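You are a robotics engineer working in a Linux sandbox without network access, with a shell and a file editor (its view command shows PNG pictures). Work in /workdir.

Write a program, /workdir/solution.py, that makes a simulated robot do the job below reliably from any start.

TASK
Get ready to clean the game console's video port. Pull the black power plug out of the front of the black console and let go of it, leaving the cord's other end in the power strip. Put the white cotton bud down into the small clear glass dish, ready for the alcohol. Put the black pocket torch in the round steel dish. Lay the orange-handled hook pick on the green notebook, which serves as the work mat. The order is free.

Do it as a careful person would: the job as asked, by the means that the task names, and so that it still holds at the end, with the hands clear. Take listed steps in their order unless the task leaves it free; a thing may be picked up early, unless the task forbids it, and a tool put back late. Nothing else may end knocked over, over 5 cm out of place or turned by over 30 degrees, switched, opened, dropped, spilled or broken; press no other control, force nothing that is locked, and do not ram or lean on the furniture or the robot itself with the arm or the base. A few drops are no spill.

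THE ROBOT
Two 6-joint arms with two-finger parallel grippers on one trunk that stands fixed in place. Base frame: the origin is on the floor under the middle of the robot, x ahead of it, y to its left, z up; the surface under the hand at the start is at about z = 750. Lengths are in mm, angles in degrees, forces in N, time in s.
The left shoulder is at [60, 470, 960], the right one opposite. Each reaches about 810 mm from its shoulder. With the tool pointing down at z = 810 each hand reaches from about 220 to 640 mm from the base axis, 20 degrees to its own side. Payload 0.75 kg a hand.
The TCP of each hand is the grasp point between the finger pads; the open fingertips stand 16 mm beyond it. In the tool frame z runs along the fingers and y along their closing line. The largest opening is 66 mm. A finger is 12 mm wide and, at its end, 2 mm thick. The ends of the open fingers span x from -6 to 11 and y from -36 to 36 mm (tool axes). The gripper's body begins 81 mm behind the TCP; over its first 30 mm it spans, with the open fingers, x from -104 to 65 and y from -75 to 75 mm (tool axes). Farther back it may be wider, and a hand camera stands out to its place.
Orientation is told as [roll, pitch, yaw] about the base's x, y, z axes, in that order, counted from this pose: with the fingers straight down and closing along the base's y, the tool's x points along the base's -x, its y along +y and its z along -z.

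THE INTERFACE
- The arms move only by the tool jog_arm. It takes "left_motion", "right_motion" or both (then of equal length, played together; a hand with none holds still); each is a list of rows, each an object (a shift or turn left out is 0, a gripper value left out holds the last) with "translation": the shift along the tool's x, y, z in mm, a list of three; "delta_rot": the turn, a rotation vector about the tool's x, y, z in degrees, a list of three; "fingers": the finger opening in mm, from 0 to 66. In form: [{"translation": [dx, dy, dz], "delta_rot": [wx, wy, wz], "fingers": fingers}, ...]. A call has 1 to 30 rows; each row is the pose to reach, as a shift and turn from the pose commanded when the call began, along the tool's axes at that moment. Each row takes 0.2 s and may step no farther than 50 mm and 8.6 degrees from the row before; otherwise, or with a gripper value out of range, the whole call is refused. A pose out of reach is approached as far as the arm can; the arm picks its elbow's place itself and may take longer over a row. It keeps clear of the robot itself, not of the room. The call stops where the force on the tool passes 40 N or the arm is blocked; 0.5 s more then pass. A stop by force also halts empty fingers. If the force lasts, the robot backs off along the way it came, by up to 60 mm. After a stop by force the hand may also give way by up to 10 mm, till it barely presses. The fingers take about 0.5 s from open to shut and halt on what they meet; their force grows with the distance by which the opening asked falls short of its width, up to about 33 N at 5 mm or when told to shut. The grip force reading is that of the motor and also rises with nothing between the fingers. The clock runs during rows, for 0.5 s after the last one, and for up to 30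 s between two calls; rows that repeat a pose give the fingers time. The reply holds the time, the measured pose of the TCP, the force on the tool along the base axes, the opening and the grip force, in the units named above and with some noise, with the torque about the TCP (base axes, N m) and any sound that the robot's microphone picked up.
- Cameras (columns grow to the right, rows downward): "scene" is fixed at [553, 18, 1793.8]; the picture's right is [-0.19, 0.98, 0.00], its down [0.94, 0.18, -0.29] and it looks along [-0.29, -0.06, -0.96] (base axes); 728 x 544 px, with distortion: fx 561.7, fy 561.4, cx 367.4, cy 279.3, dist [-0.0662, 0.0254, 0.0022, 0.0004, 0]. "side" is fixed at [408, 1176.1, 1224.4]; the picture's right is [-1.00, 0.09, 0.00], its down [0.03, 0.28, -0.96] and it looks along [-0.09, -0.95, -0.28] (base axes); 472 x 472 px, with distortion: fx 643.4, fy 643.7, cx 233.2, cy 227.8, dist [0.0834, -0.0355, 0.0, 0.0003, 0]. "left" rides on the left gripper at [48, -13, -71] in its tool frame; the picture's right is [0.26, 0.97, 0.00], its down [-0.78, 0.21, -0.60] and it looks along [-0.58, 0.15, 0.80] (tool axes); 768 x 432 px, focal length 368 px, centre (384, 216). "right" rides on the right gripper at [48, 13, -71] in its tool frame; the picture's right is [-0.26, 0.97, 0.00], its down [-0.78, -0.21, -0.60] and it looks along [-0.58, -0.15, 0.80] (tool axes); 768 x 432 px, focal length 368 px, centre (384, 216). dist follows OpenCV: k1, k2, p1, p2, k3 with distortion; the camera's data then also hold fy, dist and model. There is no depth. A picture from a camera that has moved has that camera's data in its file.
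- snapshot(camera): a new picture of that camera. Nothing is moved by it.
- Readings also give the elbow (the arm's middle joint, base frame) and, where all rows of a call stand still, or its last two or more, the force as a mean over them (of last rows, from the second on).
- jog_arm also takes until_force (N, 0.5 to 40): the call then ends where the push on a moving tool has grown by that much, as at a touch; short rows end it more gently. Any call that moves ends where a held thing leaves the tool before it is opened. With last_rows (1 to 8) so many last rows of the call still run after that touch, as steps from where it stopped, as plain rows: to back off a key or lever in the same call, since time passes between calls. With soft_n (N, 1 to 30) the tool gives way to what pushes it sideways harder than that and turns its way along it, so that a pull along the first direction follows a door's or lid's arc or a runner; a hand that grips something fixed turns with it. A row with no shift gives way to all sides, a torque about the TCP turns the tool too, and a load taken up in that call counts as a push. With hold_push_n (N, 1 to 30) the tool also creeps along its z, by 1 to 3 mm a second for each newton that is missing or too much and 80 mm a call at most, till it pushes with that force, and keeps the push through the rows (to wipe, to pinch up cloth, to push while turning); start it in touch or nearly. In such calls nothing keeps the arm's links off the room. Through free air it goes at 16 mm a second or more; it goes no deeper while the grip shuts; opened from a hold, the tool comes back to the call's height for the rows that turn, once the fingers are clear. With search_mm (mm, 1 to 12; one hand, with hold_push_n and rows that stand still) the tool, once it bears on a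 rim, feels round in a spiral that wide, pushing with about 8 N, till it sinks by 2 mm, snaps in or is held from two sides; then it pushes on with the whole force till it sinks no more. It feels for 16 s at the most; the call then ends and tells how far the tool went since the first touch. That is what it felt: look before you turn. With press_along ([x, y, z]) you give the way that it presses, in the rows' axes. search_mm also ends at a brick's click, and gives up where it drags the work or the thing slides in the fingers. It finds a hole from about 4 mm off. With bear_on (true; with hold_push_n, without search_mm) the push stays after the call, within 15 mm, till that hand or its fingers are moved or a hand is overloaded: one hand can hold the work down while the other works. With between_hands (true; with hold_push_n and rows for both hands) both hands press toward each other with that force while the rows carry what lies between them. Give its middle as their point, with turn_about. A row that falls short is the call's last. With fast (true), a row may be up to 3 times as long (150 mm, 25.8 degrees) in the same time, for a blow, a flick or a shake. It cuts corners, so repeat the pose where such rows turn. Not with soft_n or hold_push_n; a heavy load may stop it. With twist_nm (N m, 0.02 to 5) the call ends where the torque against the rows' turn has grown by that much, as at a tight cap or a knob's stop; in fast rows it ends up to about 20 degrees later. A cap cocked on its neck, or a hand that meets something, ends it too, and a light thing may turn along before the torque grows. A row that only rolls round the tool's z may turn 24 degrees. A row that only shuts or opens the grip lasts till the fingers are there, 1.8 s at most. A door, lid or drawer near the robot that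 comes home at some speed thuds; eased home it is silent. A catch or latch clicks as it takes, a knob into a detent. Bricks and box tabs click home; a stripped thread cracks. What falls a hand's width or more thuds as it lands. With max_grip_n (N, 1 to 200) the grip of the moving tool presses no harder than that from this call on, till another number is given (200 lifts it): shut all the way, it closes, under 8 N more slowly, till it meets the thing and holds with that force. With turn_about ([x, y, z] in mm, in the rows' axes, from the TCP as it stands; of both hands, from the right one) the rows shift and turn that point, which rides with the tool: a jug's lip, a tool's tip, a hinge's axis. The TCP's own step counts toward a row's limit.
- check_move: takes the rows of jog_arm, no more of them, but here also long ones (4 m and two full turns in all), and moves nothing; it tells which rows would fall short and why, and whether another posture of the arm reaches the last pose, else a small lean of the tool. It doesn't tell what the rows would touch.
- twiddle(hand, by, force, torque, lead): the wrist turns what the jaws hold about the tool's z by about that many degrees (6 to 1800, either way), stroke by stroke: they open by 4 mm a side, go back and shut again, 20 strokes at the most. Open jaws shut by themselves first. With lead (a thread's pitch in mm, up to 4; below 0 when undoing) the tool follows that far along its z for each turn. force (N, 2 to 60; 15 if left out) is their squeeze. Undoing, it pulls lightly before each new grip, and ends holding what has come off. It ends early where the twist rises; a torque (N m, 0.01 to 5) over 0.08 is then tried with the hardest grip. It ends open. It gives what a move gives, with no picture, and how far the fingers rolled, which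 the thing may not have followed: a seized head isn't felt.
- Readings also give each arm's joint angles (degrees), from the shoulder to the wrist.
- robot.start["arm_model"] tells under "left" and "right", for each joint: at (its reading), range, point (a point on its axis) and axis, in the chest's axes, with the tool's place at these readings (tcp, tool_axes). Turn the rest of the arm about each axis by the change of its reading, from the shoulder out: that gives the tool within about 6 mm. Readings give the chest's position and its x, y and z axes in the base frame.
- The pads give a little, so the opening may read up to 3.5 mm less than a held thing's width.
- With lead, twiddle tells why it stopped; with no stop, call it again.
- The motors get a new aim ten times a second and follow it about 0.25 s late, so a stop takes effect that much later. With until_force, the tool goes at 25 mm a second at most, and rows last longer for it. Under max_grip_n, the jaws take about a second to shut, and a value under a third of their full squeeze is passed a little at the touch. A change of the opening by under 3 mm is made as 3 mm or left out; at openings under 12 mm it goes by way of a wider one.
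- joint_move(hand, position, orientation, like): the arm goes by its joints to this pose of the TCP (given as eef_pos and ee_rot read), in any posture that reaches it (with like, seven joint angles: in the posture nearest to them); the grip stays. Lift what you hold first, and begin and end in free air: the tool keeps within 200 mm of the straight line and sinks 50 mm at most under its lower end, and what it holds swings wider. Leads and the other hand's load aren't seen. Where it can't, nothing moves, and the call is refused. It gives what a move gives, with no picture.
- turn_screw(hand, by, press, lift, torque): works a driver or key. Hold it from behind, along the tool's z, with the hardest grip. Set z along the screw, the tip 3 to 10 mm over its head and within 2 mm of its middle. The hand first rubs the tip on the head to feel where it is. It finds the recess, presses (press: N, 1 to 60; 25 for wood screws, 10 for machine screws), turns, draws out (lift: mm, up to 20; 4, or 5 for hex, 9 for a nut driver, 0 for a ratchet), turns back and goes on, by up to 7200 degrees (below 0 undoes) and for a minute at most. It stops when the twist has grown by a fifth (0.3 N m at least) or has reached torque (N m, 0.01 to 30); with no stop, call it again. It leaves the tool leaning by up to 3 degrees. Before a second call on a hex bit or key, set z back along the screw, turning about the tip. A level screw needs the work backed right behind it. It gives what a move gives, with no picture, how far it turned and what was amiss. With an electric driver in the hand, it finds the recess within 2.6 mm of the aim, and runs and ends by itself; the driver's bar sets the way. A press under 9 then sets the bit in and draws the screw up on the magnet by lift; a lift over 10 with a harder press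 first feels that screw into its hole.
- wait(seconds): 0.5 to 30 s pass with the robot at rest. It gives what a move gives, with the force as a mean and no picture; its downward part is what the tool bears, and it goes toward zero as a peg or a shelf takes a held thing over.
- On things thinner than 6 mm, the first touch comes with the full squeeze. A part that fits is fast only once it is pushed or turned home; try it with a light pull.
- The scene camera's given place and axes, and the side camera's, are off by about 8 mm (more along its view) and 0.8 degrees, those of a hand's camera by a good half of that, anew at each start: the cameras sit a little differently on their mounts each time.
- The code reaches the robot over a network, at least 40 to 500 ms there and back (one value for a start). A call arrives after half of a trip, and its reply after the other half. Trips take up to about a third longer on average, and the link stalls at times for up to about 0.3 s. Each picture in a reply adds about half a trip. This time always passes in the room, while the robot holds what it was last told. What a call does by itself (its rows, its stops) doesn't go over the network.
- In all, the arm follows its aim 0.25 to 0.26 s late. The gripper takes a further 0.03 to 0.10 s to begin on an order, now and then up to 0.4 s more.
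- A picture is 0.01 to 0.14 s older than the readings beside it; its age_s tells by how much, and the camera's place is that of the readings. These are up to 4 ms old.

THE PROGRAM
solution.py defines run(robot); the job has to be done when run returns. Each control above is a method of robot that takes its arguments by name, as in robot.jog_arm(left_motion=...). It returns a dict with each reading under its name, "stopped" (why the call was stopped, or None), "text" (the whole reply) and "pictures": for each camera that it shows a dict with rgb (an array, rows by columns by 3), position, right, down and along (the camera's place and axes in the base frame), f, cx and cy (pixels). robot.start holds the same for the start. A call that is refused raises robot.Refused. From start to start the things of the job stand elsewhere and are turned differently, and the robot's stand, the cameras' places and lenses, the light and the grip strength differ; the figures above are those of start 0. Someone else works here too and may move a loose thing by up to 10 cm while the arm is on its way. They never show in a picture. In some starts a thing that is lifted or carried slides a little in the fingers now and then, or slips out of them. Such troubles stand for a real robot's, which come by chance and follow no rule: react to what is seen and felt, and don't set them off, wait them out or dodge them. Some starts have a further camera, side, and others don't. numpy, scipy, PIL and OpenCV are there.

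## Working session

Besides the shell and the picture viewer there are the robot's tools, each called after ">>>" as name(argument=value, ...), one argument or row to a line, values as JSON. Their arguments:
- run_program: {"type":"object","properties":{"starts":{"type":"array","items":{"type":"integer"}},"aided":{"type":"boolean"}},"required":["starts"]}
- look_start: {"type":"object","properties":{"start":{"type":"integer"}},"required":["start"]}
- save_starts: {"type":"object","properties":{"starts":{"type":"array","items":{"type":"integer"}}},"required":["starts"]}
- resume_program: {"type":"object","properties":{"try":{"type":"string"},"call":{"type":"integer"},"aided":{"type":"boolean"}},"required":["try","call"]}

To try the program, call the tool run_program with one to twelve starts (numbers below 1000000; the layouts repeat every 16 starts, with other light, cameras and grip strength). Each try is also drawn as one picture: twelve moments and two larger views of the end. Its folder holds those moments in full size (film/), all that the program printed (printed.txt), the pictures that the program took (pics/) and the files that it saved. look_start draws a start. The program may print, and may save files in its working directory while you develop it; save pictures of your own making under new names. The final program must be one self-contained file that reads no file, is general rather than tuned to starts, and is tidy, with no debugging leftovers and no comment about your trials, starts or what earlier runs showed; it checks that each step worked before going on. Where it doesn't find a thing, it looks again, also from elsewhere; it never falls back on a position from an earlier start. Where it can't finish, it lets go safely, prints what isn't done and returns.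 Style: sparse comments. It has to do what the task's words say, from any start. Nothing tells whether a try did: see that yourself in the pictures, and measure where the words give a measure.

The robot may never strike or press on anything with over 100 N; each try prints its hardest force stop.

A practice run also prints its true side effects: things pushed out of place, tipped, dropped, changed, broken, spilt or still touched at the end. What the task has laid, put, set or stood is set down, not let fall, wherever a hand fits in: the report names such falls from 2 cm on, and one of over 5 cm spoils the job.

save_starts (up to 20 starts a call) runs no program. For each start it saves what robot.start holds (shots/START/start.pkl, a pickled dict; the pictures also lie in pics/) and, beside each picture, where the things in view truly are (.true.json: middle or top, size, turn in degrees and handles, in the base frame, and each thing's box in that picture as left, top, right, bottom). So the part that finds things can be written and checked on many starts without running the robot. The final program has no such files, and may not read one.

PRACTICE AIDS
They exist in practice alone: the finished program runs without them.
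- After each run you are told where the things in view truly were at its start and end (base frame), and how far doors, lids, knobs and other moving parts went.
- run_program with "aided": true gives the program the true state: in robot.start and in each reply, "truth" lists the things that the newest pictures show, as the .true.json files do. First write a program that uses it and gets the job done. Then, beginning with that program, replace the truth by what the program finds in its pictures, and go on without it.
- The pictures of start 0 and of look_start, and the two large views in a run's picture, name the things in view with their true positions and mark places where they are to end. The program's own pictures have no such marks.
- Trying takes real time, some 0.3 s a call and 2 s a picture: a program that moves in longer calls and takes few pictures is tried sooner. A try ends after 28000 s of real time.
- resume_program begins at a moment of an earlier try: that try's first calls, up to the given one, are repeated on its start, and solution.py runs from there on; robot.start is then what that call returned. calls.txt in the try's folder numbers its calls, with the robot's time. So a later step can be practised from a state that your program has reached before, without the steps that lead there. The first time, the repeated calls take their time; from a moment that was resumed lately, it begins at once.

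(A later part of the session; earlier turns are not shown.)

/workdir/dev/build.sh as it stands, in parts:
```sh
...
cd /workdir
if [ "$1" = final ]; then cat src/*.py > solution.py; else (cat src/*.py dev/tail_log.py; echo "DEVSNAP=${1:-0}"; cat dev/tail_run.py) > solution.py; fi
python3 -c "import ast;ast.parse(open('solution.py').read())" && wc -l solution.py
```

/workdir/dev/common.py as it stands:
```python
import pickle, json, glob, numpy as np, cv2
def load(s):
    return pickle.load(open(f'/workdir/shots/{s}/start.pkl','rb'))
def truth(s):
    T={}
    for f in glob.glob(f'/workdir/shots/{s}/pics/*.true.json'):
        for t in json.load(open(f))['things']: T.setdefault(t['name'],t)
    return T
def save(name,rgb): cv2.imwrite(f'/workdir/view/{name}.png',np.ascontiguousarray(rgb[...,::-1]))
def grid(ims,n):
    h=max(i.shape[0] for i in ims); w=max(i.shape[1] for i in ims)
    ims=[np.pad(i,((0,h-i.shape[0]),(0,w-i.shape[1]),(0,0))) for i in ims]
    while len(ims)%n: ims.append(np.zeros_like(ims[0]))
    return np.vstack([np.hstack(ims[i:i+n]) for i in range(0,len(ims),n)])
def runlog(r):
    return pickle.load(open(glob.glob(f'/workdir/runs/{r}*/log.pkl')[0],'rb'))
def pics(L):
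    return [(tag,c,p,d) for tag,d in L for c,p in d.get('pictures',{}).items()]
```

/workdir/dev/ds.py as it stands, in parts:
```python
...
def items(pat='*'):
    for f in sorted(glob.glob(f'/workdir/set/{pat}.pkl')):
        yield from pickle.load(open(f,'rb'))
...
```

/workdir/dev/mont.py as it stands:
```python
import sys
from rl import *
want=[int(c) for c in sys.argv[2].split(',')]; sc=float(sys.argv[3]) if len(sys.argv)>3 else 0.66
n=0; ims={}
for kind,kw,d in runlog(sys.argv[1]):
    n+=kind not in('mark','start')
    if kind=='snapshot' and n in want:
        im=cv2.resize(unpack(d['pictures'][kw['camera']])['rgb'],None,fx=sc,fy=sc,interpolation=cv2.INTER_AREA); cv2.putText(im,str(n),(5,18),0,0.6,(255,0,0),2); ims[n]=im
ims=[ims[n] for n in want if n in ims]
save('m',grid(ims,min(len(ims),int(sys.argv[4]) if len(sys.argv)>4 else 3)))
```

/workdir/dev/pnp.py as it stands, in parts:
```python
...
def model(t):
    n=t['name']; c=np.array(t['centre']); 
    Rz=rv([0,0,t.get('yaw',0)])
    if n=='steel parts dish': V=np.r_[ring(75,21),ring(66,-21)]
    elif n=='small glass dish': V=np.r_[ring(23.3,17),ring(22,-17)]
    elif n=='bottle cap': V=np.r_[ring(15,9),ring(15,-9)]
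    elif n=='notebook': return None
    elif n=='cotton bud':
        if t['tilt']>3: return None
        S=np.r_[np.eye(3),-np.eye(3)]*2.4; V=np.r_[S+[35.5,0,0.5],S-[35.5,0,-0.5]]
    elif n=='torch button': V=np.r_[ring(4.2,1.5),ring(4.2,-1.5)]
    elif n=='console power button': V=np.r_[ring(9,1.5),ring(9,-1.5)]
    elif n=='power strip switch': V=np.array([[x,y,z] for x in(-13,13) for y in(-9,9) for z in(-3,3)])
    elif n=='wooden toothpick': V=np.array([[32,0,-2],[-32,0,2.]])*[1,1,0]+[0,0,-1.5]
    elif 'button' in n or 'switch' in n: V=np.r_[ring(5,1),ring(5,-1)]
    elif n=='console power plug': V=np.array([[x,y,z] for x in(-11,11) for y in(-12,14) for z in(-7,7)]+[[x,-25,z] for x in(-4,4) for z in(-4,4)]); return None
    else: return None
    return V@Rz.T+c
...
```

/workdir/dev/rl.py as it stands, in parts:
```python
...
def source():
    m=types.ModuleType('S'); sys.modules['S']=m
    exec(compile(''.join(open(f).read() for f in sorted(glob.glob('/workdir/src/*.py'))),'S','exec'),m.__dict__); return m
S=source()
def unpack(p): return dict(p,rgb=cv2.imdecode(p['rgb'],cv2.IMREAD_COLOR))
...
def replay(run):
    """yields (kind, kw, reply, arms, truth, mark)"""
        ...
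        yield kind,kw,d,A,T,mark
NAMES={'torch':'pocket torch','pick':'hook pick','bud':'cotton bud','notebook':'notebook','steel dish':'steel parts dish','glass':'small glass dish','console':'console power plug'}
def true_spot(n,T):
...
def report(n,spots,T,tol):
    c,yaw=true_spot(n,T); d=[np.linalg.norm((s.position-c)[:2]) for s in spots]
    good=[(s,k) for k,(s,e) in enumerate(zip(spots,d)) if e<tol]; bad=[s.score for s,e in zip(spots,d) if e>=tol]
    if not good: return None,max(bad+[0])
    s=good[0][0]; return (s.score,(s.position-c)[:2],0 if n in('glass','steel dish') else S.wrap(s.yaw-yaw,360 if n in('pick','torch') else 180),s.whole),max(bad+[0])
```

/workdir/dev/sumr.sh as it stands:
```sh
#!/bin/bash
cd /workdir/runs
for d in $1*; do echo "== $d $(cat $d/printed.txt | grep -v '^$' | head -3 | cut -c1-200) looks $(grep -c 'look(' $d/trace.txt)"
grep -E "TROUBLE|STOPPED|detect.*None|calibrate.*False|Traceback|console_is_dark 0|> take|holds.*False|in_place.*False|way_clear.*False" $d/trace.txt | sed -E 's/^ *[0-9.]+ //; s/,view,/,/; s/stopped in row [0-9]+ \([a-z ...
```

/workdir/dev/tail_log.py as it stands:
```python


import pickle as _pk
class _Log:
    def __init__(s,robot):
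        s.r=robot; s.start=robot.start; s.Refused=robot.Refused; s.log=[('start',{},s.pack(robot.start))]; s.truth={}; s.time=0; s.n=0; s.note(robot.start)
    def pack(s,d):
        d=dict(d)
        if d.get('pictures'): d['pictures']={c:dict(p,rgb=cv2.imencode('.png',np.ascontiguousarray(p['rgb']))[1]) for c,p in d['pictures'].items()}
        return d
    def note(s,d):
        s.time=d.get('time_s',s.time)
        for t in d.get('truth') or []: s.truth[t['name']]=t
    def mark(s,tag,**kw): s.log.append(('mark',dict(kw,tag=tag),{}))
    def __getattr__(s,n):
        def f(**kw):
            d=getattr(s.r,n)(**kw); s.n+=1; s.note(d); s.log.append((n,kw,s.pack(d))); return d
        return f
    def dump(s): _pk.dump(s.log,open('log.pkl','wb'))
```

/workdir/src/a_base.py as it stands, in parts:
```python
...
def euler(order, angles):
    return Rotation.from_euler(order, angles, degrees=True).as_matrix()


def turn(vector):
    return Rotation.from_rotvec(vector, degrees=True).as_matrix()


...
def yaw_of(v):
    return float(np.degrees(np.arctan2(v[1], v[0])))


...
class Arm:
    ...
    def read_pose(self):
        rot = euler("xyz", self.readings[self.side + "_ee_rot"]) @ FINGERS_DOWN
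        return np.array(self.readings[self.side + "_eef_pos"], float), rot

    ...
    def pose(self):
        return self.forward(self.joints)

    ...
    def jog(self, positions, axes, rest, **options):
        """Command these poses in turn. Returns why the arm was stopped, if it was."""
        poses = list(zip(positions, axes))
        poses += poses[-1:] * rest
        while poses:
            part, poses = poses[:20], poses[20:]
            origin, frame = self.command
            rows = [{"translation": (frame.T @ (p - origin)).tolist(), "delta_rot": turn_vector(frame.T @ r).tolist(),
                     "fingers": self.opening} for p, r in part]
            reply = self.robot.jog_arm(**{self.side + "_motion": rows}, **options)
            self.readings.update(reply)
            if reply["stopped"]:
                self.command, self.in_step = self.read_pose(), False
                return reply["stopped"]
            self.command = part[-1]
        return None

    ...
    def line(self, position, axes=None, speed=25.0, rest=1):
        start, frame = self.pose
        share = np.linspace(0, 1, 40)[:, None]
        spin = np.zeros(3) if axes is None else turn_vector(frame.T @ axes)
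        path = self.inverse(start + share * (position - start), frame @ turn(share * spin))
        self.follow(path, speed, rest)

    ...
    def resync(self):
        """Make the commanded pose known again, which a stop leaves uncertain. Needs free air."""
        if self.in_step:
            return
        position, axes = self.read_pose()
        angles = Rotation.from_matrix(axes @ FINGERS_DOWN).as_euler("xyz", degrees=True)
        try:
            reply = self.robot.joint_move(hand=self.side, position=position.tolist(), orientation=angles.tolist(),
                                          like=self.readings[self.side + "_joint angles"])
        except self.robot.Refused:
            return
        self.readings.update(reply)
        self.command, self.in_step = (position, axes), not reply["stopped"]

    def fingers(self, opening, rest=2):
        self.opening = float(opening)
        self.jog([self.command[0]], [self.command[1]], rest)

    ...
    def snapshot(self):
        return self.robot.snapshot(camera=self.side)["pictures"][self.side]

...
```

```bash
cd /workdir; dev/sumr.sh 012; grep -n -A22 "> unplug" runs/012_start15/trace.txt | cut -c1-250 | sed -E 's/\(the readings.*measured one//' | head -50; ls runs/012_start15/film
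```

```text
== 012_start15  looks 37
c59 T(torch);c67 in_place(right,torch) -> False ;c125 STOPPED right the force on the tool passed its limit at 40 N  pos [651, -98, 783] gap 20;c127 STOPPED right the force on the tool passed its limit at 40 N  pos [643, -98, 784] gap 20;c129 STOPPED right the force on the tool passed its limit at 40 N  pos [634, -98, 785] gap 20;c131 STOPPED right the force on the tool passed its limit at 40 N  pos [627, -99, 785] gap 20;c141 T(pick);c190 T(bud);
== 012_start27  looks 36
c56 T(torch);c122 T(pick);c168 T(bud);c191 STOPPED right the held thing left the tool pos [268, -292, 938] gap 0;c191 look(right,glass,Spot(336,-266|0 s00),R(y-70 t-0),..) TROUBLE the right arm was stopped: the held thing l;c191 deliver(right) TROUBLE the right arm was stopped: the held thing left the tool;c191 holds(right) -> False ;c192 T(bud);
== 012_start28  looks 33
c58 detect(view,bud,[392, -25, 752]) -> None ;c62 detect(view,bud,[574, 415, 752]) -> None ;c65 detect(view,bud,[316, -433, 752]) -> None ;c71 T(torch);c132 T(pick);c176 T(bud);
== 012_start29  looks 34
c61 T(torch);c113 STOPPED right the force on the tool passed its limit at 40 N  pos [645, -146, 785] gap 20;c115 STOPPED right the force on the tool passed its limit at 40 N  pos [637, -146, 786] gap 20;c117 STOPPED right the force on the tool passed its limit at 40 N  pos [630, -146, 785] gap 20;c138 T(pick);c182 T(bud);c203 STOPPED right the held thing left the tool pos [408, -148, 815] gap 0;c203 take(bud) TROUBLE the right arm was stopped: the held thing left the tool;c203 holds(right) -> False ;c208 T(bud);
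== 012_start31  looks 28
c58 T(torch);c115 STOPPED right the force on the tool passed its limit at 40 N  pos [649, -98, 785] gap 20;c131 T(pick);c176 T(bud);
== 012_start47  looks 34
c58 T(torch);c115 STOPPED right the force on the tool passed its limit at 40 N  pos [648, -98, 785] gap 20;c117 STOPPED right the force on the tool passed its limit at 40 N  pos [637, -93, 786] gap 20;c134 T(pick);c143 take(pick) TROUBLE the fingers met something above the pick;c147 T(pick);c203 T(bud);
53: 214.0 c116 > unplug()
54- 218.1 c118 look(right,console,Spot(707,-82|0 s0.97),None,..) -> view 
55- 218.1 c118 detect(view,console,[706.6, -82.0, 806.0]) -> Spot(707,-82|0 s0.97) 
56- 230.2 c124 fingers(right,0) -> None pos [656.8, -97.6, 783.7] gap 21.4 F33
57- 230.2 c124 > pull(right,[1.0, 0.0, 0.0])
58- 231.3 c125 STOPPED right stopped in row 3 (right hand): the force on the tool passed its limit at 40 N  pos [651.3, -98.9, 783.7] gap 20.8
59- 232.5 c126 fingers(right,0) -> None pos [651.4, -98.8, 783.6] gap 20.8 F33
60- 233.9 c127 STOPPED right stopped in row 4 (right hand): the force on the tool passed its limit at 40 N  pos [643.2, -98.2, 784.6] gap 20.8
61- 235.1 c128 fingers(right,0) -> None pos [643.0, -98.3, 784.7] gap 20.8 F33
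62- 236.5 c129 STOPPED right stopped in row 3 (right hand): the force on the tool passed its limit at 40 N  pos [634.8, -98.7, 785.1] gap 20.8
63- 237.6 c130 fingers(right,0) -> None pos [634.6, -98.7, 785.2] gap 20.8 F33
64- 238.8 c131 STOPPED right stopped in row 3 (right hand): the force on the tool passed its limit at 40 N  pos [627.9, -99.3, 785.5] gap 20.8
65- 239.9 c132 fingers(right,0) -> None pos [628.1, -99.3, 785.5] gap 20.8 F33
66- 242.5 c134 touch(right,[621.0, -96.9, 769.3],R(y4 t42)) -> 20.0 pos [629.2, -99.6, 789.2] gap 20.8 F33
67- 242.5 c134 > release(right,42)
68- 244.1 c135 fingers(right,25.8) -> None pos [628.9, -99.9, 788.9] gap 25.7 F0
69- 245.9 c136 fingers(right,33.9) -> None pos [628.7, -100.2, 788.9] gap 33.7 F0
70- 247.9 c137 fingers(right,42.0) -> None pos [628.7, -100.4, 788.8] gap 41.9 F0
71- 250.0 c138 unplug() -> False 
72: 250.0 c138 > unplug()
73- 254.3 c141 look(right,console,Spot(707,-82|0 s0.97)) -> view 
74- 254.3 c141 console_is_dark 1.000
75- 254.3 c141 unplug() -> True 
76- 254.3 c141 is_home(pick) -> False 
77- 254.3 c141 > take(pick)
78- 263.7 c144 look(left,notebook,Spot(339,164|90 s0.92),None,..) -> view 
79- 263.7 c144 detect(view,notebook,[339.0, 164.0, 763.0]) -> Spot(338,166|90 s0.92) 
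80- 267.6 c146 look(left,bud,Spot(475,38|171 s0.86),None,..) -> view 
81- 267.6 c146 detect(view,bud,[474.6, 38.4, 752.5]) -> Spot(478,39|171 s0.95) 
82- 276.1 c149 look(left,pick,Spot(320,-107|92 s0.96),R(y-88 t20),..) -> view 
83- 276.1 c149 detect(view,pick,[319.8, -106.9, 758.5]) -> Spot(314,-112|91 s0.97) 
84- 282.8 c152 in_place(left,view,pick) -> True 
85- 282.8 c152 way_clear(left,view,[313.9, -107.9, 768.8],R(y-89 t20)) -> True 
86- 297.8 c165 touch(left,[313.9, -107.9, 768.8],R(y-89 t20)) -> -2.2 pos [315.4, -108.2, 766.6] gap 35.6 F0
87- 299.8 c166 fingers(left,0) -> None pos [315.9, -109.5, 766.6] gap 15.5 F33
88- 302.3 c167 holds(left) -> True 
89- 302.3 c167 take(pick) -> left 
90- 302.3 c167 > deliver(left)
91- 306.0 c169 holds(left) -> True 
92- 321.4 c182 touch(left,[338.0, 134.0, 781.8],R(y-90 t20)) -> -1.3 pos [338.8, 133.1, 780.5] gap 15.5 F33
93- 321.4 c182 > release(left,36)
94- 322.9 c183 fingers(left,20.5) -> None pos [338.7, 133.2, 780.5] gap 20.5 F0
--
135: 423.3 c241 > unplug()
136- 427.6 c243 look(right,console,Spot(707,-82|0 s0.97)) -> view 
137- 427.6 c243 console_is_dark 1.000
138- 427.6 c243 unplug() -> True 
139- 436.9 c246 look(left,notebook,Spot(337,165|90 s0.89),None,..) -> view 
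140- 436.9 c246 detect(view,notebook,[337.0, 165.0, 763.0]) -> Spot(339,164|90 s0.89) 
141- 439.6 c248 look(left,pick,Spot(341,129|90 s0.95),None,..) -> view 
00_0s.png
01_21s.png
02_47s.png
03_66s.png
04_97s.png
05_127s.png
06_163s.png
07_204s.png
08_259s.png
09_306s.png
10_383s.png
11_462s.png
```

View /workdir/runs/012_start15/film.png

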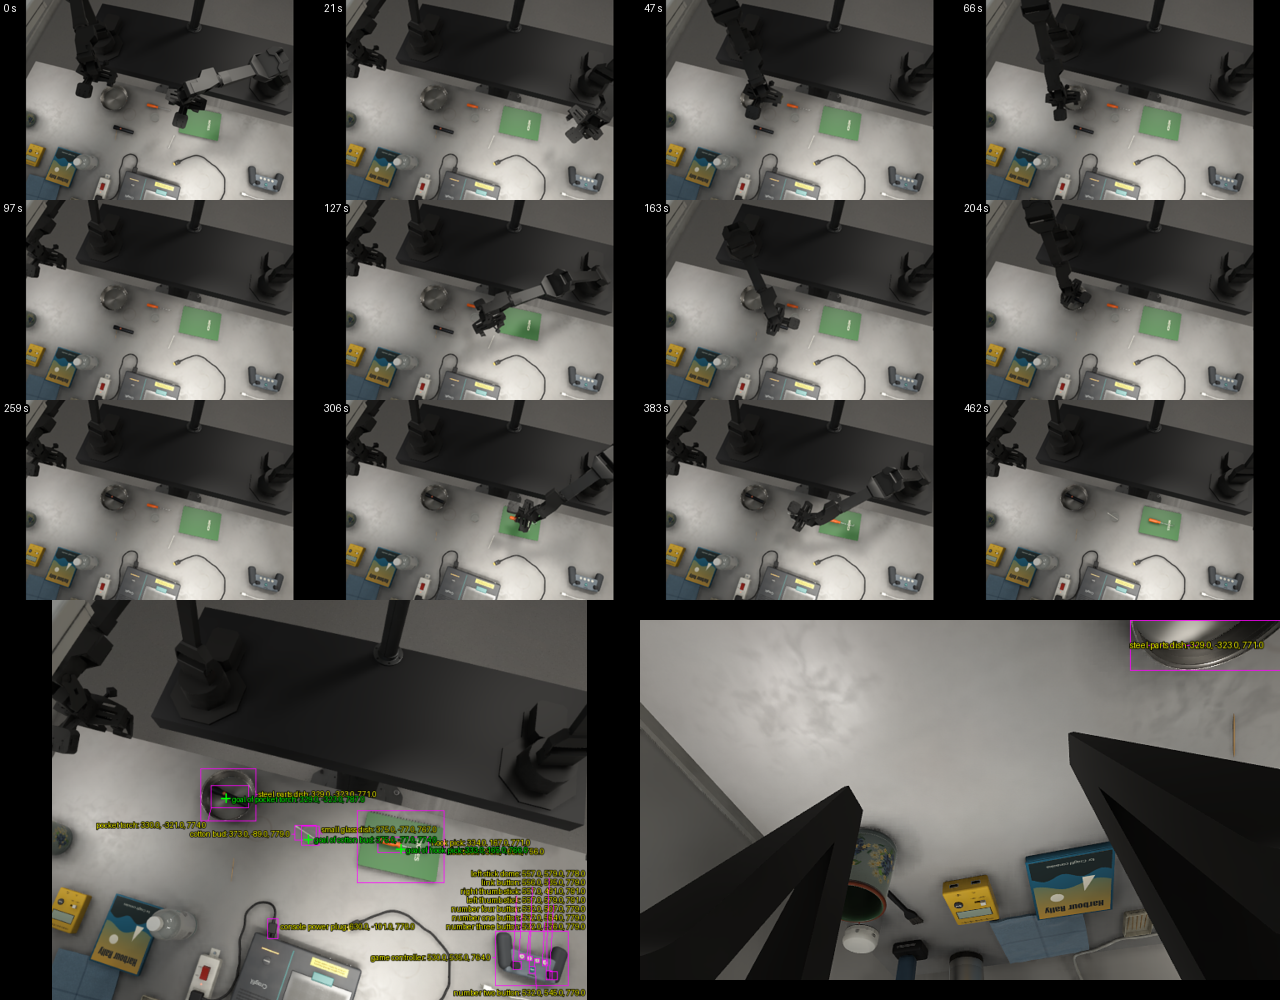

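```bash
cd /workdir/dev; python3 mont.py 012_start15 118,141 0.9 2; cat > tpull.py <<'E'
from rl import *
import re
for run in sys.argv[1:]:
  tr=open(glob.glob(f'/workdir/runs/{run}*/trace.txt')[0]).read()
  c=int(re.search(r'c(\d+) > pull',tr)[1]); e=int(re.search(r'c(\d+) > release',tr[tr.index('> pull'):])[1]); n=0; print(run)
  for kind,kw,d,A,T,mark in replay(run):
    n+=kind not in('mark','start')
    if kind=='jog_arm' and c-1<=n<=min(e,c+9):
        a=A['right']; p,R=a.pose; print(' ',n,len(kw['right_motion']),p,'F',d['right_wrist_force'],d['right_finger_gap'],'STOP' if d['stopped'] else '', T['console power plug']['centre'],T.get('console power button',{}).get('centre'))
E
python3 tpull.py 012_start15 012_start29 012_start47
```

```text
012_start15
  123 4 [656.6 -95.8 784.3] F [-22.8, -18.3, 5.9] 41.6  [657.0, -98.0, 779.0] [722.0, -84.0, 807.0]
  124 6 [656.8 -97.6 783.7] F [-13.1, -8.2, 6.5] 21.4  [657.0, -98.0, 779.0] [722.0, -84.0, 807.0]
  125 5 [651.3 -98.9 783.7] F [-30.3, -22.9, 7.5] 20.8 STOP [652.0, -99.0, 779.0] [718.0, -85.0, 807.0]
  126 3 [651.4 -98.8 783.6] F [-27.4, -20.6, 6.4] 20.8  [652.0, -99.0, 779.0] [718.0, -85.0, 807.0]
  127 4 [643.2 -98.2 784.6] F [-16.6, -12.2, 9.2] 20.8 STOP [644.0, -98.0, 779.0] [711.0, -85.0, 807.0]
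  128 3 [643.  -98.3 784.7] F [-0.2, -0.4, 1.0] 20.8  [644.0, -98.0, 779.0] [711.0, -85.0, 807.0]
  129 3 [634.8 -98.7 785.1] F [-9.0, -7.4, 5.4] 20.8 STOP [636.0, -99.0, 780.0] [705.0, -86.0, 807.0]
  130 3 [634.6 -98.7 785.2] F [0.9, 1.8, 0.5] 20.8  [636.0, -99.0, 780.0] [705.0, -86.0, 807.0]
  131 3 [627.9 -99.3 785.5] F [-25.8, -20.8, 6.5] 20.8 STOP [629.0, -100.0, 780.0] [702.0, -87.0, 807.0]
  132 3 [628.1 -99.3 785.5] F [-19.4, -15.0, 5.6] 20.8  [630.0, -100.0, 780.0] [702.0, -87.0, 807.0]
012_start29
  111 4 [ 653.5 -146.   785.2] F [-23.7, -16.4, 5.3] 42.0  [657.0, -148.0, 779.0] [722.0, -134.0, 807.0]
  112 6 [ 653.8 -146.5  785.1] F [-9.5, -4.7, 5.2] 20.8  [657.0, -148.0, 779.0] [722.0, -134.0, 807.0]
  113 5 [ 645.6 -146.1  785.1] F [-20.3, -11.5, 7.8] 20.8 STOP [649.0, -148.0, 779.0] [716.0, -135.0, 807.0]
  114 3 [ 645.4 -146.1  785.3] F [-3.7, -2.7, 1.7] 20.8  [649.0, -148.0, 779.0] [716.0, -135.0, 807.0]
  115 4 [ 637.8 -146.1  786. ] F [-32.7, -20.3, 6.0] 20.8 STOP [641.0, -148.0, 780.0] [710.0, -135.0, 807.0]
  116 3 [ 637.9 -146.1  786.1] F [-30.0, -18.8, 5.9] 20.8  [641.0, -148.0, 780.0] [710.0, -135.0, 807.0]
  117 3 [ 630.2 -146.8  785.9] F [-26.2, -17.8, 4.9] 20.8 STOP [634.0, -148.0, 780.0] [707.0, -136.0, 807.0]
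  118 3 [ 630.8 -146.8  786. ] F [-25.1, -17.1, 4.7] 20.8  [634.0, -148.0, 780.0] [707.0, -136.0, 807.0]
  119 3 [ 623.8 -148.6  790.8] F [18.1, 13.2, -9.1] 20.8  [628.0, -150.0, 785.0] [707.0, -136.0, 807.0]
  121 5 [ 614.5 -145.6  775.8] F [6.5, 4.5, 2.6] 20.8  [618.0, -147.0, 769.0] [707.0, -136.0, 807.0]
012_start47
  113 4 [656.6 -97.  785.8] F [-22.2, -17.9, 7.5] 41.7  [657.0, -98.0, 779.0] [722.0, -84.0, 807.0]
  114 6 [657.4 -98.3 785.3] F [-16.8, -11.5, 6.6] 21.3  [657.0, -98.0, 779.0] [722.0, -84.0, 807.0]
  115 5 [648.9 -98.8 785.2] F [-13.0, -10.2, 5.4] 20.7 STOP [650.0, -99.0, 779.0] [717.0, -84.0, 807.0]
  116 3 [648.7 -98.7 785.3] F [5.0, 5.3, -1.5] 20.7  [650.0, -99.0, 779.0] [717.0, -84.0, 807.0]
  117 4 [637.5 -93.6 786.5] F [-29.1, -21.3, 6.8] 20.7 STOP [638.0, -94.0, 780.0] [716.0, -85.0, 807.0]
  118 3 [637.4 -93.3 786.4] F [2.0, 1.9, 0.1] 20.7  [638.0, -93.0, 780.0] [716.0, -85.0, 807.0]
  119 3 [622.9 -96.5 788.7] F [19.6, 17.3, -10.6] 20.7  [624.0, -96.0, 782.0] [716.0, -85.0, 807.0]
  121 5 [620.2 -97.5 772.5] F [-19.7, -17.5, 6.3] 20.7  [620.0, -97.0, 765.0] [716.0, -85.0, 807.0]
  122 2 [620.1 -97.6 771.3] F [-14.9, -12.4, 5.5] 20.7  [620.0, -97.0, 764.0] [716.0, -85.0, 807.0]
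  123 2 [620.2 -98.1 769.7] F [-14.3, -11.2, 5.7] 20.7  [620.0, -98.0, 762.0] [716.0, -85.0, 807.0]
```

View /workdir/view/m.png

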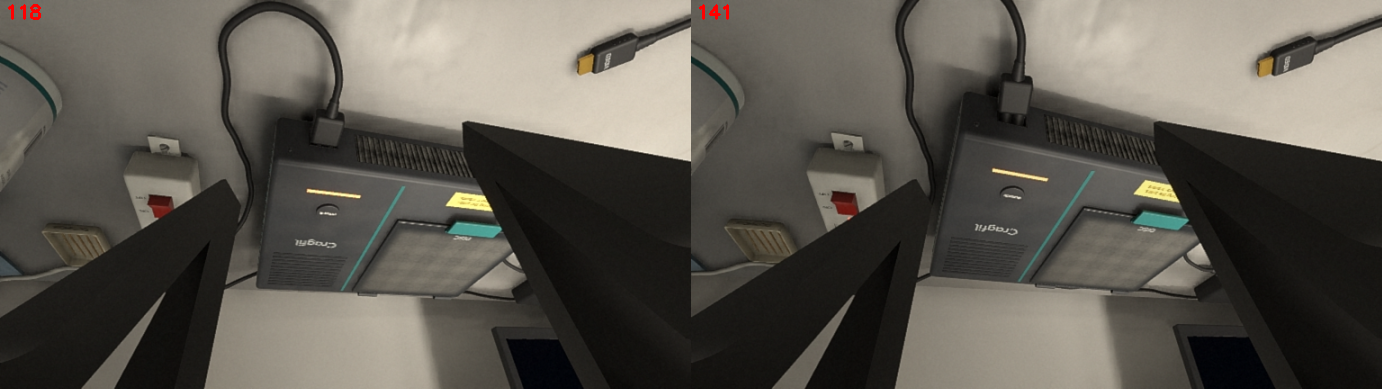

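```bash
cd /workdir/dev; cat > tpull2.py <<'E'
from rl import *
import re
for f in sorted(glob.glob('/workdir/runs/%s*/trace.txt'%(sys.argv[1] if len(sys.argv)>1 else ''))):
  run=f.split('/')[-2]; tr=open(f).read()
  if '> pull' not in tr: continue
  c=int(re.search(r'c(\d+) > pull',tr)[1]); e=int(re.search(r'c(\d+) > re(lease|cover)',tr[tr.index('> pull'):])[1]); n=0; o=[]
  for kind,kw,d,A,T,mark in replay(run):
    n+=kind not in('mark','start')
    if kind=='jog_arm' and n==c:
        p0=np.array(T['console power plug']['centre']); b0=p0+[65,14,28]; R=A['right'].pose[1]; head='%s (%d,%d) yaw%.0f tilt%.0f'%(run,*p0[:2],S.yaw_of(R[:,2]),np.degrees(np.arccos(-R[2,2])))
    if kind=='jog_arm' and c<n<=e and len(kw['right_motion'])>=3 and len(o)<7 and np.any(kw['right_motion'][-1]['translation']):
        p=np.array(T['console power plug']['centre'])-p0; b=np.array(T.get('console power button',{'centre':b0})['centre'])-b0
        o.append('%s[%d,%d,%d|%d]'%('S' if d['stopped'] else '',*p,b[0]))
    if n>e+12: break
  print(head,' '.join(o),'end',np.array(T['console power plug']['centre'])-p0,np.array(T.get('console power button',{'centre':b0})['centre'])-b0)
E
python3 tpull2.py
```

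```text
008_start17 (607,-98) yaw-0 tilt35 S[-2,0,0|0] S[-8,0,0|0] [-31,-3,-8|0] [-35,-1,-6|0] [-28,9,2|0] end [-14.  13. -19.] [0. 0. 0.]
008_start18 (657,-147) yaw-0 tilt50 S[-5,-1,0|-2] S[-10,-1,0|-6] [-29,-2,2|-6] [-35,0,-4|-6] [-29,5,6|-6] end [-21.   8. -19.] [-6. -2.  0.]
008_start19 (657,-147) yaw-0 tilt35 S[-1,-1,0|0] S[-5,-1,0|-4] S[-11,-1,0|-8] S[-22,3,0|-9] end [-22.   3.  -4.] [-9. -3.  0.]
008_start21 (657,-148) yaw-0 tilt35 S[-2,0,0|0] S[-5,0,0|-2] S[-10,0,1|-3] [-29,-1,-1|-3] [-34,1,-5|-3] [-33,1,-4|-3] end [-18.   2. -19.] [-3.  0.  0.]
009_start18 (657,-149) yaw-1 tilt45 S[-7,0,0|-5] S[-14,0,1|-11] S[-23,0,1|-15] [-29,0,4|-15] [-39,2,-9|-15] [-34,1,-9|-15] end [-29.   3. -19.] [-15.  -1.   0.]
009_start19 (657,-147) yaw-0 tilt35 S[-13,6,-2|0] [-33,0,5|0] [-37,0,-9|0] [-34,2,-10|0] end [-14.   0. -19.] [ 0. -1.  0.]
009_start20 (607,-98) yaw1 tilt40 [-35,-1,-5|-16] [-36,0,-12|-16] end [-30.   3. -19.] [-15.  -3.   0.]
009_start21 (657,-148) yaw-1 tilt35 S[-6,0,0|0] [-33,2,6|0] [-34,1,-5|0] [-33,1,-10|0] end [-14.   2. -19.] [0. 0. 0.]
009_start22 (607,-198) yaw-0 tilt35 [-34,0,1|0] [-37,3,-5|0] [-38,0,-14|0] end [-15.   2. -19.] [0. 0. 0.]
009_start23 (657,-249) yaw1 tilt35 [-35,0,0|0] [-37,0,-6|0] [-36,1,-13|0] end [-14.   1. -19.] [0. 1. 0.]
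011_start24 (657,-197) yaw-0 tilt35 S[-6,-1,0|0] [-30,-1,2|0] [-37,0,-8|0] [-36,1,-13|0] end [-14.   4. -19.] [ 0. -1.  0.]
011_start25 (607,-98) yaw-0 tilt45 S[-6,0,0|0] [-29,0,7|0] [-37,2,-5|0] [-33,3,-7|0] end [-14.   6. -19.] [0. 0. 0.]
011_start26 (657,-148) yaw0 tilt40 [-39,-2,-12|0] [-33,2,-8|0] end [-14.   7. -19.] [0. 0. 0.]
011_start27 (607,-248) yaw1 tilt25 [-35,-2,-1|0] [-36,1,-9|0] [-37,1,-15|0] end [-17.   5. -19.] [0. 0. 0.]
011_start28 (607,-197) yaw-0 tilt35 [-40,-3,-18|0] [-37,-1,-14|0] end [-14.  -2. -19.] [ 0. -1.  0.]
011_start30 (607,-98) yaw0 tilt35 S[-6,0,0|0] [-31,-3,-4|0] [-39,-2,-17|0] end [-21.  -1. -19.] [0. 0. 0.]
012_start15 (657,-98) yaw4 tilt50 S[-5,-1,0|-4] S[-13,0,0|-11] S[-21,-1,1|-17] S[-28,-2,1|-20] [-27,-2,4|-20] end [-27.  -3.  -1.] [-20.  -3.   0.]
012_start27 (607,-248) yaw1 tilt25 [-36,0,0|0] [-37,-1,-7|0] [-37,-1,-15|0] end [-17.   4. -19.] [0. 0. 0.]
012_start28 (607,-197) yaw0 tilt35 [-37,-2,-15|0] [-37,0,-13|0] end [-18.   2. -19.] [ 0. -1.  0.]
012_start29 (657,-148) yaw-0 tilt40 S[-8,0,0|-6] S[-16,0,1|-12] S[-23,0,1|-15] [-29,-2,6|-15] [-39,1,-10|-15] [-33,0,-9|-15] end [-29.   4. -19.] [-15.  -2.   0.]
012_start31 (658,-98) yaw4 tilt50 S[-8,-1,0|-1] [-32,0,5|-1] [-40,0,-15|-1] end [-15.  -2. -19.] [-1.  0.  0.]
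012_start47 (657,-98) yaw4 tilt50 S[-7,-1,0|-5] S[-19,4,1|-6] [-33,2,3|-6] [-37,1,-14|-6] end [-21.   3. -19.] [-6. -1.  0.]
```

```bash
cd /workdir; cat > dev/exp_head.py <<'E'
import numpy as np
from scipy.spatial.transform import Rotation as Rot
FD=np.diag([-1.,1,-1]); np.set_printoptions(suppress=True,precision=1)
class X:
    def __init__(s,robot):
        s.r=robot; s.T={}; s.note(robot.start); s.p0=s.plug(); s.b0=s.but()
    def note(s,d):
        s.d=d
        for t in d.get('truth') or []: s.T[t['name']]=t
    def plug(s): return np.array(s.T['console power plug']['centre'])
    def but(s): return np.array(s.T['console power button']['centre']) if 'console power button' in s.T else np.zeros(3)
    def R(s): return Rot.from_euler('xyz',s.d['right_ee_rot'],degrees=True).as_matrix()@FD
    def jog(s,shifts,turns=None,f=0,tag='',**kw):
        R=s.R(); turns=turns or [(0,0,0)]*len(shifts); t0=s.d['time_s']
        if 'press_along' in kw: kw['press_along']=(R.T@np.array(kw['press_along'],float)).tolist()
        if 'turn_about' in kw: kw['turn_about']=(R.T@np.array(kw['turn_about'],float)).tolist()
        d=s.r.jog_arm(right_motion=[dict(translation=(R.T@np.array(v,float)).tolist(),delta_rot=(R.T@np.array(w,float)).tolist(),fingers=f) for v,w in zip(shifts,turns)],**kw); s.note(d)
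        print(tag,'%.1fs'%(d['time_s']-t0),np.array(d['right_eef_pos']),'F',d['right_wrist_force'],'gap',d['right_finger_gap'],'plug',s.plug()-s.p0,'con',s.but()-s.b0,(d['stopped'] or '')[:11],(d['stopped'] or '').split(' at ')[-1][:5])
    def out(s): return (s.plug()-s.p0-s.but()+s.b0)[0]<-15
E
cat dev/exp_head.py - > solution.py <<'E'
def run(robot):
    x=X(robot)
    x.jog([(0,0,-4),(0,0,-8),(0,0,-12),(0,0,-12)],tag='down')
    for k in range(5):
        x.jog([(-12*j,0,-8*(k>0)) for j in (1,2,3,3)],tag='pull')
        if x.out(): break
E
```

```text
(no output)
```

>>> resume_program(
  try="012_start15",
  call=124,
  aided=true,
)

```text
start 15: the program ran to its end; ended at 236 s after 4 calls; force stops 3, the hardest at 40 N; side effects: console plug is still touched; picture: runs/013_start15/film.png
truly, at the start (base frame, mm): console power plug middle [657.0, -98.0, 779.0], turned -90.0 degrees; cotton bud middle [473.0, 40.0, 752.0], turned 170.0 degrees; small glass dish middle [375.0, -77.0, 767.0], turned -118.0 degrees; pocket torch middle [481.0, -220.0, 760.0], turned -91.0 degrees; steel parts dish middle [329.0, -323.0, 771.0], turned -56.0 degrees; hook pick middle [309.0, -74.0, 758.0], turned 91.0 degrees; notebook middle [333.0, 165.0, 756.0], turned 2.0 degrees; torch button middle [480.0, -235.0, 770.0], slid to -0.0 (shut 0.0, open 2.0); console video plug middle [565.0, 97.0, 755.0], turned -140.0 degrees; wooden toothpick middle [515.0, -252.0, 753.0], turned 13.0 degrees; bottle cap middle [685.0, -322.0, 937.0], turned -102.0 degrees; alcohol bottle middle [685.0, -322.0, 846.0], turned -102.0 degrees; console power button middle [722.0, -84.0, 807.0], slid to -0.0 (shut 0.0, open 2.0)
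truly, at the end (base frame, mm): console power plug middle [608.0, -105.0, 762.0], turned -88.0 degrees; cotton bud middle [473.0, 40.0, 752.0], turned 170.0 degrees; small glass dish middle [375.0, -77.0, 767.0], turned -118.0 degrees; pocket torch middle [330.0, -321.0, 774.0], turned -100.0 degrees; steel parts dish middle [329.0, -323.0, 771.0], turned -56.0 degrees; hook pick middle [309.0, -74.0, 758.0], turned 91.0 degrees; notebook middle [333.0, 165.0, 756.0], turned 2.0 degrees; console power cord middle [678.0, -160.0, 764.0]; console power button middle [712.0, -86.0, 807.0], slid to -0.0 (shut 0.0, open 2.0); wooden toothpick middle [515.0, -252.0, 751.0], turned 13.0 degrees; game console middle [772.0, -4.0, 778.0], turned -92.0 degrees; console video plug middle [565.0, 97.0, 755.0], turned -140.0 degrees; power strip switch middle [772.0, -225.0, 783.0], turned to 12.0 degrees (shut -12.0, open 12.0); alcohol bottle middle [685.0, -322.0, 846.0], turned -102.0 degrees; disc lid middle [789.0, 49.0, 809.0], turned to -0.0 degrees (shut 0.0, open 100.0); console mains plug middle [825.0, -218.0, 785.0], turned -90.0 degrees
truly, parts that move: torch button slides from 0 (shut) to 2 (open) mm: -0 at the start, -0 to -0 on the way, -0 at the end; console power button slides from 0 (shut) to 2 (open) mm: -0 at the start, -0 to -0 on the way, -0 at the end; number two button slides from 0 (shut) to 2 (open) mm: -0 at the start, -0 to -0 on the way, -0 at the end; number three button slides from 0 (shut) to 2 (open) mm: -0 at the start, -0 to -0 on the way, -0 at the end; number one button slides from 0 (shut) to 2 (open) mm: -0 at the start, -0 to -0 on the way, -0 at the end; number four button slides from 0 (shut) to 2 (open) mm: -0 at the start, -0 to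 -0 on the way, -0 at the end; left thumb stick turns from 0 (shut) to 20 (open) degrees: 0 at the start, 0 to 0 on the way, 0 at the end; right thumb stick turns from 0 (shut) to 20 (open) degrees: 0 at the start, 0 to 0 on the way, 0 at the end
down 1.2s [ 656.8 -105.9  781.6] F [-12.7, -9.1, 4.0] gap 21.4 plug [ 1.  0. -1.] con [0. 0. 0.] stopped in  40 N 
pull 1.3s [ 649.  -106.8  782.4] F [-21.4, -15.7, 9.4] gap 20.8 plug [-7. -1.  0.] con [-6. -1.  0.] stopped in  40 N 
pull 1.4s [ 640.8 -108.1  782.5] F [-18.6, -13.5, 8.6] gap 20.8 plug [-15.  -2.   0.] con [-10.  -2.   0.] stopped in  40 N 
pull 1.4s [ 607.4 -113.5  766.9] F [17.8, 14.4, -2.8] gap 20.8 plug [-49.  -7. -17.] con [-10.  -2.   0.]
```

```bash
cd /workdir; cat > dev/mkexp.py <<'E'
# mkexp.py RUN CALL body.py : solution.py = src + harness that rebuilds the Job's state at that call
from rl import *
run,call,body=sys.argv[1],int(sys.argv[2]),sys.argv[3]
n=0; L=runlog(run); st=L[0][2]; cmd={}
for kind,kw,d,A,T,mark in replay(run):
    n+=kind not in('mark','start')
    if kind=='start': cmd={s:a.read_pose() for s,a in A.items()}
    if kind=='joint_move': cmd[kw['hand']]=(np.array(kw['position']),S.euler('xyz',kw['orientation'])@S.FINGERS_DOWN)
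    if kind=='jog_arm':
        for s in A:
            if s+'_motion' in kw:
                r=kw[s+'_motion'][-1]; p,R=cmd[s]; cmd[s]=A[s].read_pose() if d['stopped'] else (p+R@r['translation'],R@S.turn(r['delta_rot']))
    if n==call and kind!='mark': break
def J(x): return json.loads(json.dumps(x,default=lambda a:np.asarray(a).tolist()))
start={k:v for k,v in st.items() if k not in('pictures','truth','text')}
pics={c:{k:v for k,v in p.items() if k!='rgb'}|{'shape':unpack(p)['rgb'].shape} for c,p in st['pictures'].items()}
src=''.join(open(f).read() for f in sorted(glob.glob('/workdir/src/*.py')))+open('tail_log.py').read()
src+='''
_START=%r
_PICS=%r
_STATE=%r
np.set_printoptions(suppress=True,precision=1)
def setup(robot):
    r=_Log(robot); now=robot.start
    r.start=dict(_START,pictures={c:dict(p,rgb=np.zeros(p['shape'],np.uint8)) for c,p in _PICS.items()})
    job=Job(r); job.arms[0].readings.update(now)
    for a in job.arms:
        e,p,R=_STATE[a.side]; a.errors=np.array(e); a.command=np.array(p),np.array(R); a.in_step=True; a.opening=a.gap
    return job,r
'''%(J(start),J(pics),J({s:(a.errors,*cmd[s]) for s,a in A.items()}))
open('/workdir/solution.py','w').write(src+open(body).read())
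E
cat > dev/e1.py <<'E'
def run(robot):
    job,r=setup(robot); a=job.arms[1]; a.opening=0.0
    P=lambda:np.array(r.truth['console power plug']['centre']); B=lambda:np.array(r.truth['console power button']['centre']); p0,b0=P(),B()
    def say(t): print(t,'%.1f'%r.time,a.pose[0],'F',a.readings['right_wrist_force'],'plug',P()-p0,'con',B()-b0)
    start,axes=a.pose; ahead=np.array([1.,0,0])
    a.snapshot()
    for k in range(7):
        try: a.line(np.r_[(a.pose[0]-REACH*ahead)[0],start[1],start[2]-DOWN],axes,SPEED); say('ran')
        except Trouble: say('stop'); a.fingers(0)
        a.snapshot()
        if (P()-p0-B()+b0)[0]<-16: break
    r.dump()
REACH,DOWN,SPEED=24,10,14
E
cd dev; python3 mkexp.py 012_start15 124 e1.py
```

```text
(no output)
```

>>> resume_program(
  try="012_start15",
  call=124,
  aided=true,
)

```text
start 15: the program ran to its end; ended at 248 s after 21 calls; force stops 6, the hardest at 40 N; side effects: console plug is still touched; picture: runs/014_start15/film.png
truly, at the start (base frame, mm): console power plug middle [657.0, -98.0, 779.0], turned -90.0 degrees; cotton bud middle [473.0, 40.0, 752.0], turned 170.0 degrees; small glass dish middle [375.0, -77.0, 767.0], turned -118.0 degrees; pocket torch middle [481.0, -220.0, 760.0], turned -91.0 degrees; steel parts dish middle [329.0, -323.0, 771.0], turned -56.0 degrees; hook pick middle [309.0, -74.0, 758.0], turned 91.0 degrees; notebook middle [333.0, 165.0, 756.0], turned 2.0 degrees; torch button middle [480.0, -235.0, 770.0], slid to -0.0 (shut 0.0, open 2.0); console video plug middle [565.0, 97.0, 755.0], turned -140.0 degrees; wooden toothpick middle [515.0, -252.0, 753.0], turned 13.0 degrees; bottle cap middle [685.0, -322.0, 937.0], turned -102.0 degrees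; alcohol bottle middle [685.0, -322.0, 846.0], turned -102.0 degrees; console power button middle [722.0, -84.0, 807.0], slid to -0.0 (shut 0.0, open 2.0)
truly, at the end (base frame, mm): console power plug middle [605.0, -98.0, 778.0], turned -87.0 degrees; cotton bud middle [473.0, 40.0, 752.0], turned 170.0 degrees; small glass dish middle [375.0, -77.0, 767.0], turned -118.0 degrees; pocket torch middle [330.0, -321.0, 774.0], turned -100.0 degrees; steel parts dish middle [329.0, -323.0, 771.0], turned -56.0 degrees; hook pick middle [309.0, -74.0, 758.0], turned 91.0 degrees; notebook middle [333.0, 165.0, 756.0], turned 2.0 degrees; console power button middle [687.0, -92.0, 807.0], slid to -0.0 (shut 0.0, open 2.0); console power cord middle [676.0, -154.0, 767.0]; game console middle [751.0, -12.0, 778.0], turned -94.0 degrees; wooden toothpick middle [515.0, -252.0, 751.0], turned 13.0 degrees; console video plug middle [565.0, 97.0, 755.0], turned -140.0 degrees; power strip switch middle [772.0, -225.0, 783.0], turned to 12.0 degrees (shut -12.0, open 12.0); disc lid middle [770.0, 40.0, 809.0], turned to -0.0 degrees (shut 0.0, open 100.0); alcohol bottle middle [685.0, -322.0, 846.0], turned -102.0 degrees; console mains plug middle [825.0, -218.0, 785.0], turned -90.0 degrees
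truly, parts that move: torch button slides from 0 (shut) to 2 (open) mm: -0 at the start, -0 to -0 on the way, -0 at the end; console power button slides from 0 (shut) to 2 (open) mm: -0 at the start, -0 to -0 on the way, -0 at the end; power strip switch turns from -12 (shut) to 12 (open) degrees: 12 at the start, 12 to 12 on the way, 12 at the end; disc lid turns from 0 (shut) to 100 (open) degrees: -0 at the start, -0 to -0 on the way, -0 at the end
stop 231.6 [652.9 -98.8 783.6] F [-27.2, -21.7, 5.9] plug [-3. -1.  0.] con [-3.  0.  0.]
stop 234.2 [648.7 -98.9 783.5] F [-18.1, -14.4, 3.8] plug [-7. -1.  0.] con [-7. -1.  0.]
stop 237.1 [641.3 -99.7 784.2] F [-20.6, -15.8, 10.9] plug [-14.  -2.   0.] con [-13.  -2.   0.]
stop 239.7 [ 635.4 -100.4  784.6] F [-24.5, -20.1, 6.1] plug [-20.  -3.   1.] con [-18.  -3.   0.]
stop 242.4 [ 629.8 -101.8  784.5] F [-14.5, -12.3, 3.3] plug [-25.  -4.   0.] con [-22.  -5.   0.]
stop 245.1 [ 620.9 -102.3  784.3] F [-20.8, -17.0, 5.4] plug [-34.  -5.   0.] con [-30.  -6.   0.]
ran 248.0 [603.2 -97.7 783.4] F [10.5, 7.9, -7.9] plug [-52.   0.  -1.] con [-35.  -8.   0.]
```

```bash
cd /workdir; cat > dev/e2.py <<'E'
def run(robot):
    job,r=setup(robot); a=job.arms[1]; a.opening=0.0
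    P=lambda:np.array(r.truth['console power plug']['centre']); B=lambda:np.array(r.truth['console power button']['centre']); p0,b0=P(),B()
    def say(t): print(str(t)[:17],str(t).split(' at ')[-1][:4],'%.1f'%r.time,a.pose[0],'F',a.readings['right_wrist_force'],'gap',a.gap,'plug',P()-p0,'con',B()-b0)
    start,axes=a.pose; ahead=np.array([1.,0,0]); neutral=a.command[0]-a.read_pose()[0]; print(neutral)
    for k in range(5):
        p,R=a.read_pose()
        say(a.jog([p+neutral*[0,0,1]-d*ahead for d in ROWS],[R]*len(ROWS),1,**OPT))
        if (P()-p0-B()+b0)[0]<-16: break
    a.snapshot()
    r.dump()
ROWS,OPT=(45,45),{}
E
cd dev; python3 mkexp.py 012_start15 124 e2.py
```

```text
(no output)
```

>>> resume_program(
  try="012_start15",
  call=124,
  aided=true,
)

```text
start 15: the program ran to its end; ended at 236 s after 6 calls; force stops 4, the hardest at 41 N; side effects: console was pushed out of place; console plug is still touched; picture: runs/015_start15/film.png
truly, at the start (base frame, mm): console power plug middle [657.0, -98.0, 779.0], turned -90.0 degrees; cotton bud middle [473.0, 40.0, 752.0], turned 170.0 degrees; small glass dish middle [375.0, -77.0, 767.0], turned -118.0 degrees; pocket torch middle [481.0, -220.0, 760.0], turned -91.0 degrees; steel parts dish middle [329.0, -323.0, 771.0], turned -56.0 degrees; hook pick middle [309.0, -74.0, 758.0], turned 91.0 degrees; notebook middle [333.0, 165.0, 756.0], turned 2.0 degrees; torch button middle [480.0, -235.0, 770.0], slid to -0.0 (shut 0.0, open 2.0); console video plug middle [565.0, 97.0, 755.0], turned -140.0 degrees; wooden toothpick middle [515.0, -252.0, 753.0], turned 13.0 degrees; bottle cap middle [685.0, -322.0, 937.0], turned -102.0 degrees; alcohol bottle middle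 [685.0, -322.0, 846.0], turned -102.0 degrees; console power button middle [722.0, -84.0, 807.0], slid to -0.0 (shut 0.0, open 2.0)
truly, at the end (base frame, mm): console power plug middle [555.0, -117.0, 780.0], turned -90.0 degrees; cotton bud middle [473.0, 40.0, 752.0], turned 170.0 degrees; small glass dish middle [375.0, -77.0, 767.0], turned -118.0 degrees; pocket torch middle [330.0, -321.0, 774.0], turned -100.0 degrees; steel parts dish middle [329.0, -323.0, 771.0], turned -56.0 degrees; hook pick middle [309.0, -74.0, 758.0], turned 91.0 degrees; notebook middle [333.0, 165.0, 756.0], turned 2.0 degrees; console power button middle [623.0, -108.0, 807.0], slid to -0.0 (shut 0.0, open 2.0); console power cord middle [652.0, -169.0, 775.0]; wooden toothpick middle [515.0, -252.0, 751.0], turned 13.0 degrees; game console middle [691.0, -32.0, 778.0], turned -97.0 degrees; disc lid middle [712.0, 19.0, 809.0], turned to -0.0 degrees (shut 0.0, open 100.0); console video plug middle [565.0, 97.0, 755.0], turned -140.0 degrees; power strip switch middle [772.0, -225.0, 783.0], turned to 12.0 degrees (shut -12.0, open 12.0); alcohol bottle middle [685.0, -322.0, 846.0], turned -102.0 degrees; bottle cap middle [685.0, -322.0, 937.0], turned -102.0 degrees
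truly, parts that move: torch button slides from 0 (shut) to 2 (open) mm: -0 at the start, -0 to -0 on the way, -0 at the end; console power button slides from 0 (shut) to 2 (open) mm: -0 at the start, -0 to -0 on the way, -0 at the end; power strip switch turns from -12 (shut) to 12 (open) degrees: 12 at the start, 12 to 12 on the way, 12 at the end; disc lid turns from 0 (shut) to 100 (open) degrees: -0 at the start, -0 to -0 on the way, -0 at the end
[ 4.9  3.1 11.7]
stopped in row 2  40 N 231.4 [643.3 -99.4 781.6] F [-13.1, -10.4, 5.0] gap 21.1 plug [-15.  -2.  -1.] con [-14.  -4.   0.]
stopped in row 2  40 N 232.3 [ 628.9 -100.8  781.7] F [-29.2, -20.8, 8.0] gap 21.1 plug [-29.  -4.  -1.] con [-28.  -7.   0.]
stopped in row 2  40 N 233.5 [ 615.  -105.3  780.4] F [-10.6, -8.4, 6.3] gap 21.1 plug [-44.  -8.  -1.] con [-43. -12.   0.]
stopped in row 2  41 N 234.8 [ 594.6 -110.7  779.4] F [-1.7, -4.3, -0.8] gap 20.8 plug [-66. -13.  -1.] con [-64. -17.   0.]
None None 235.9 [ 558.1 -116.7  781. ] F [29.4, 17.3, -14.8] gap 20.8 plug [-102.  -19.    1.] con [-98. -24.   0.]
```

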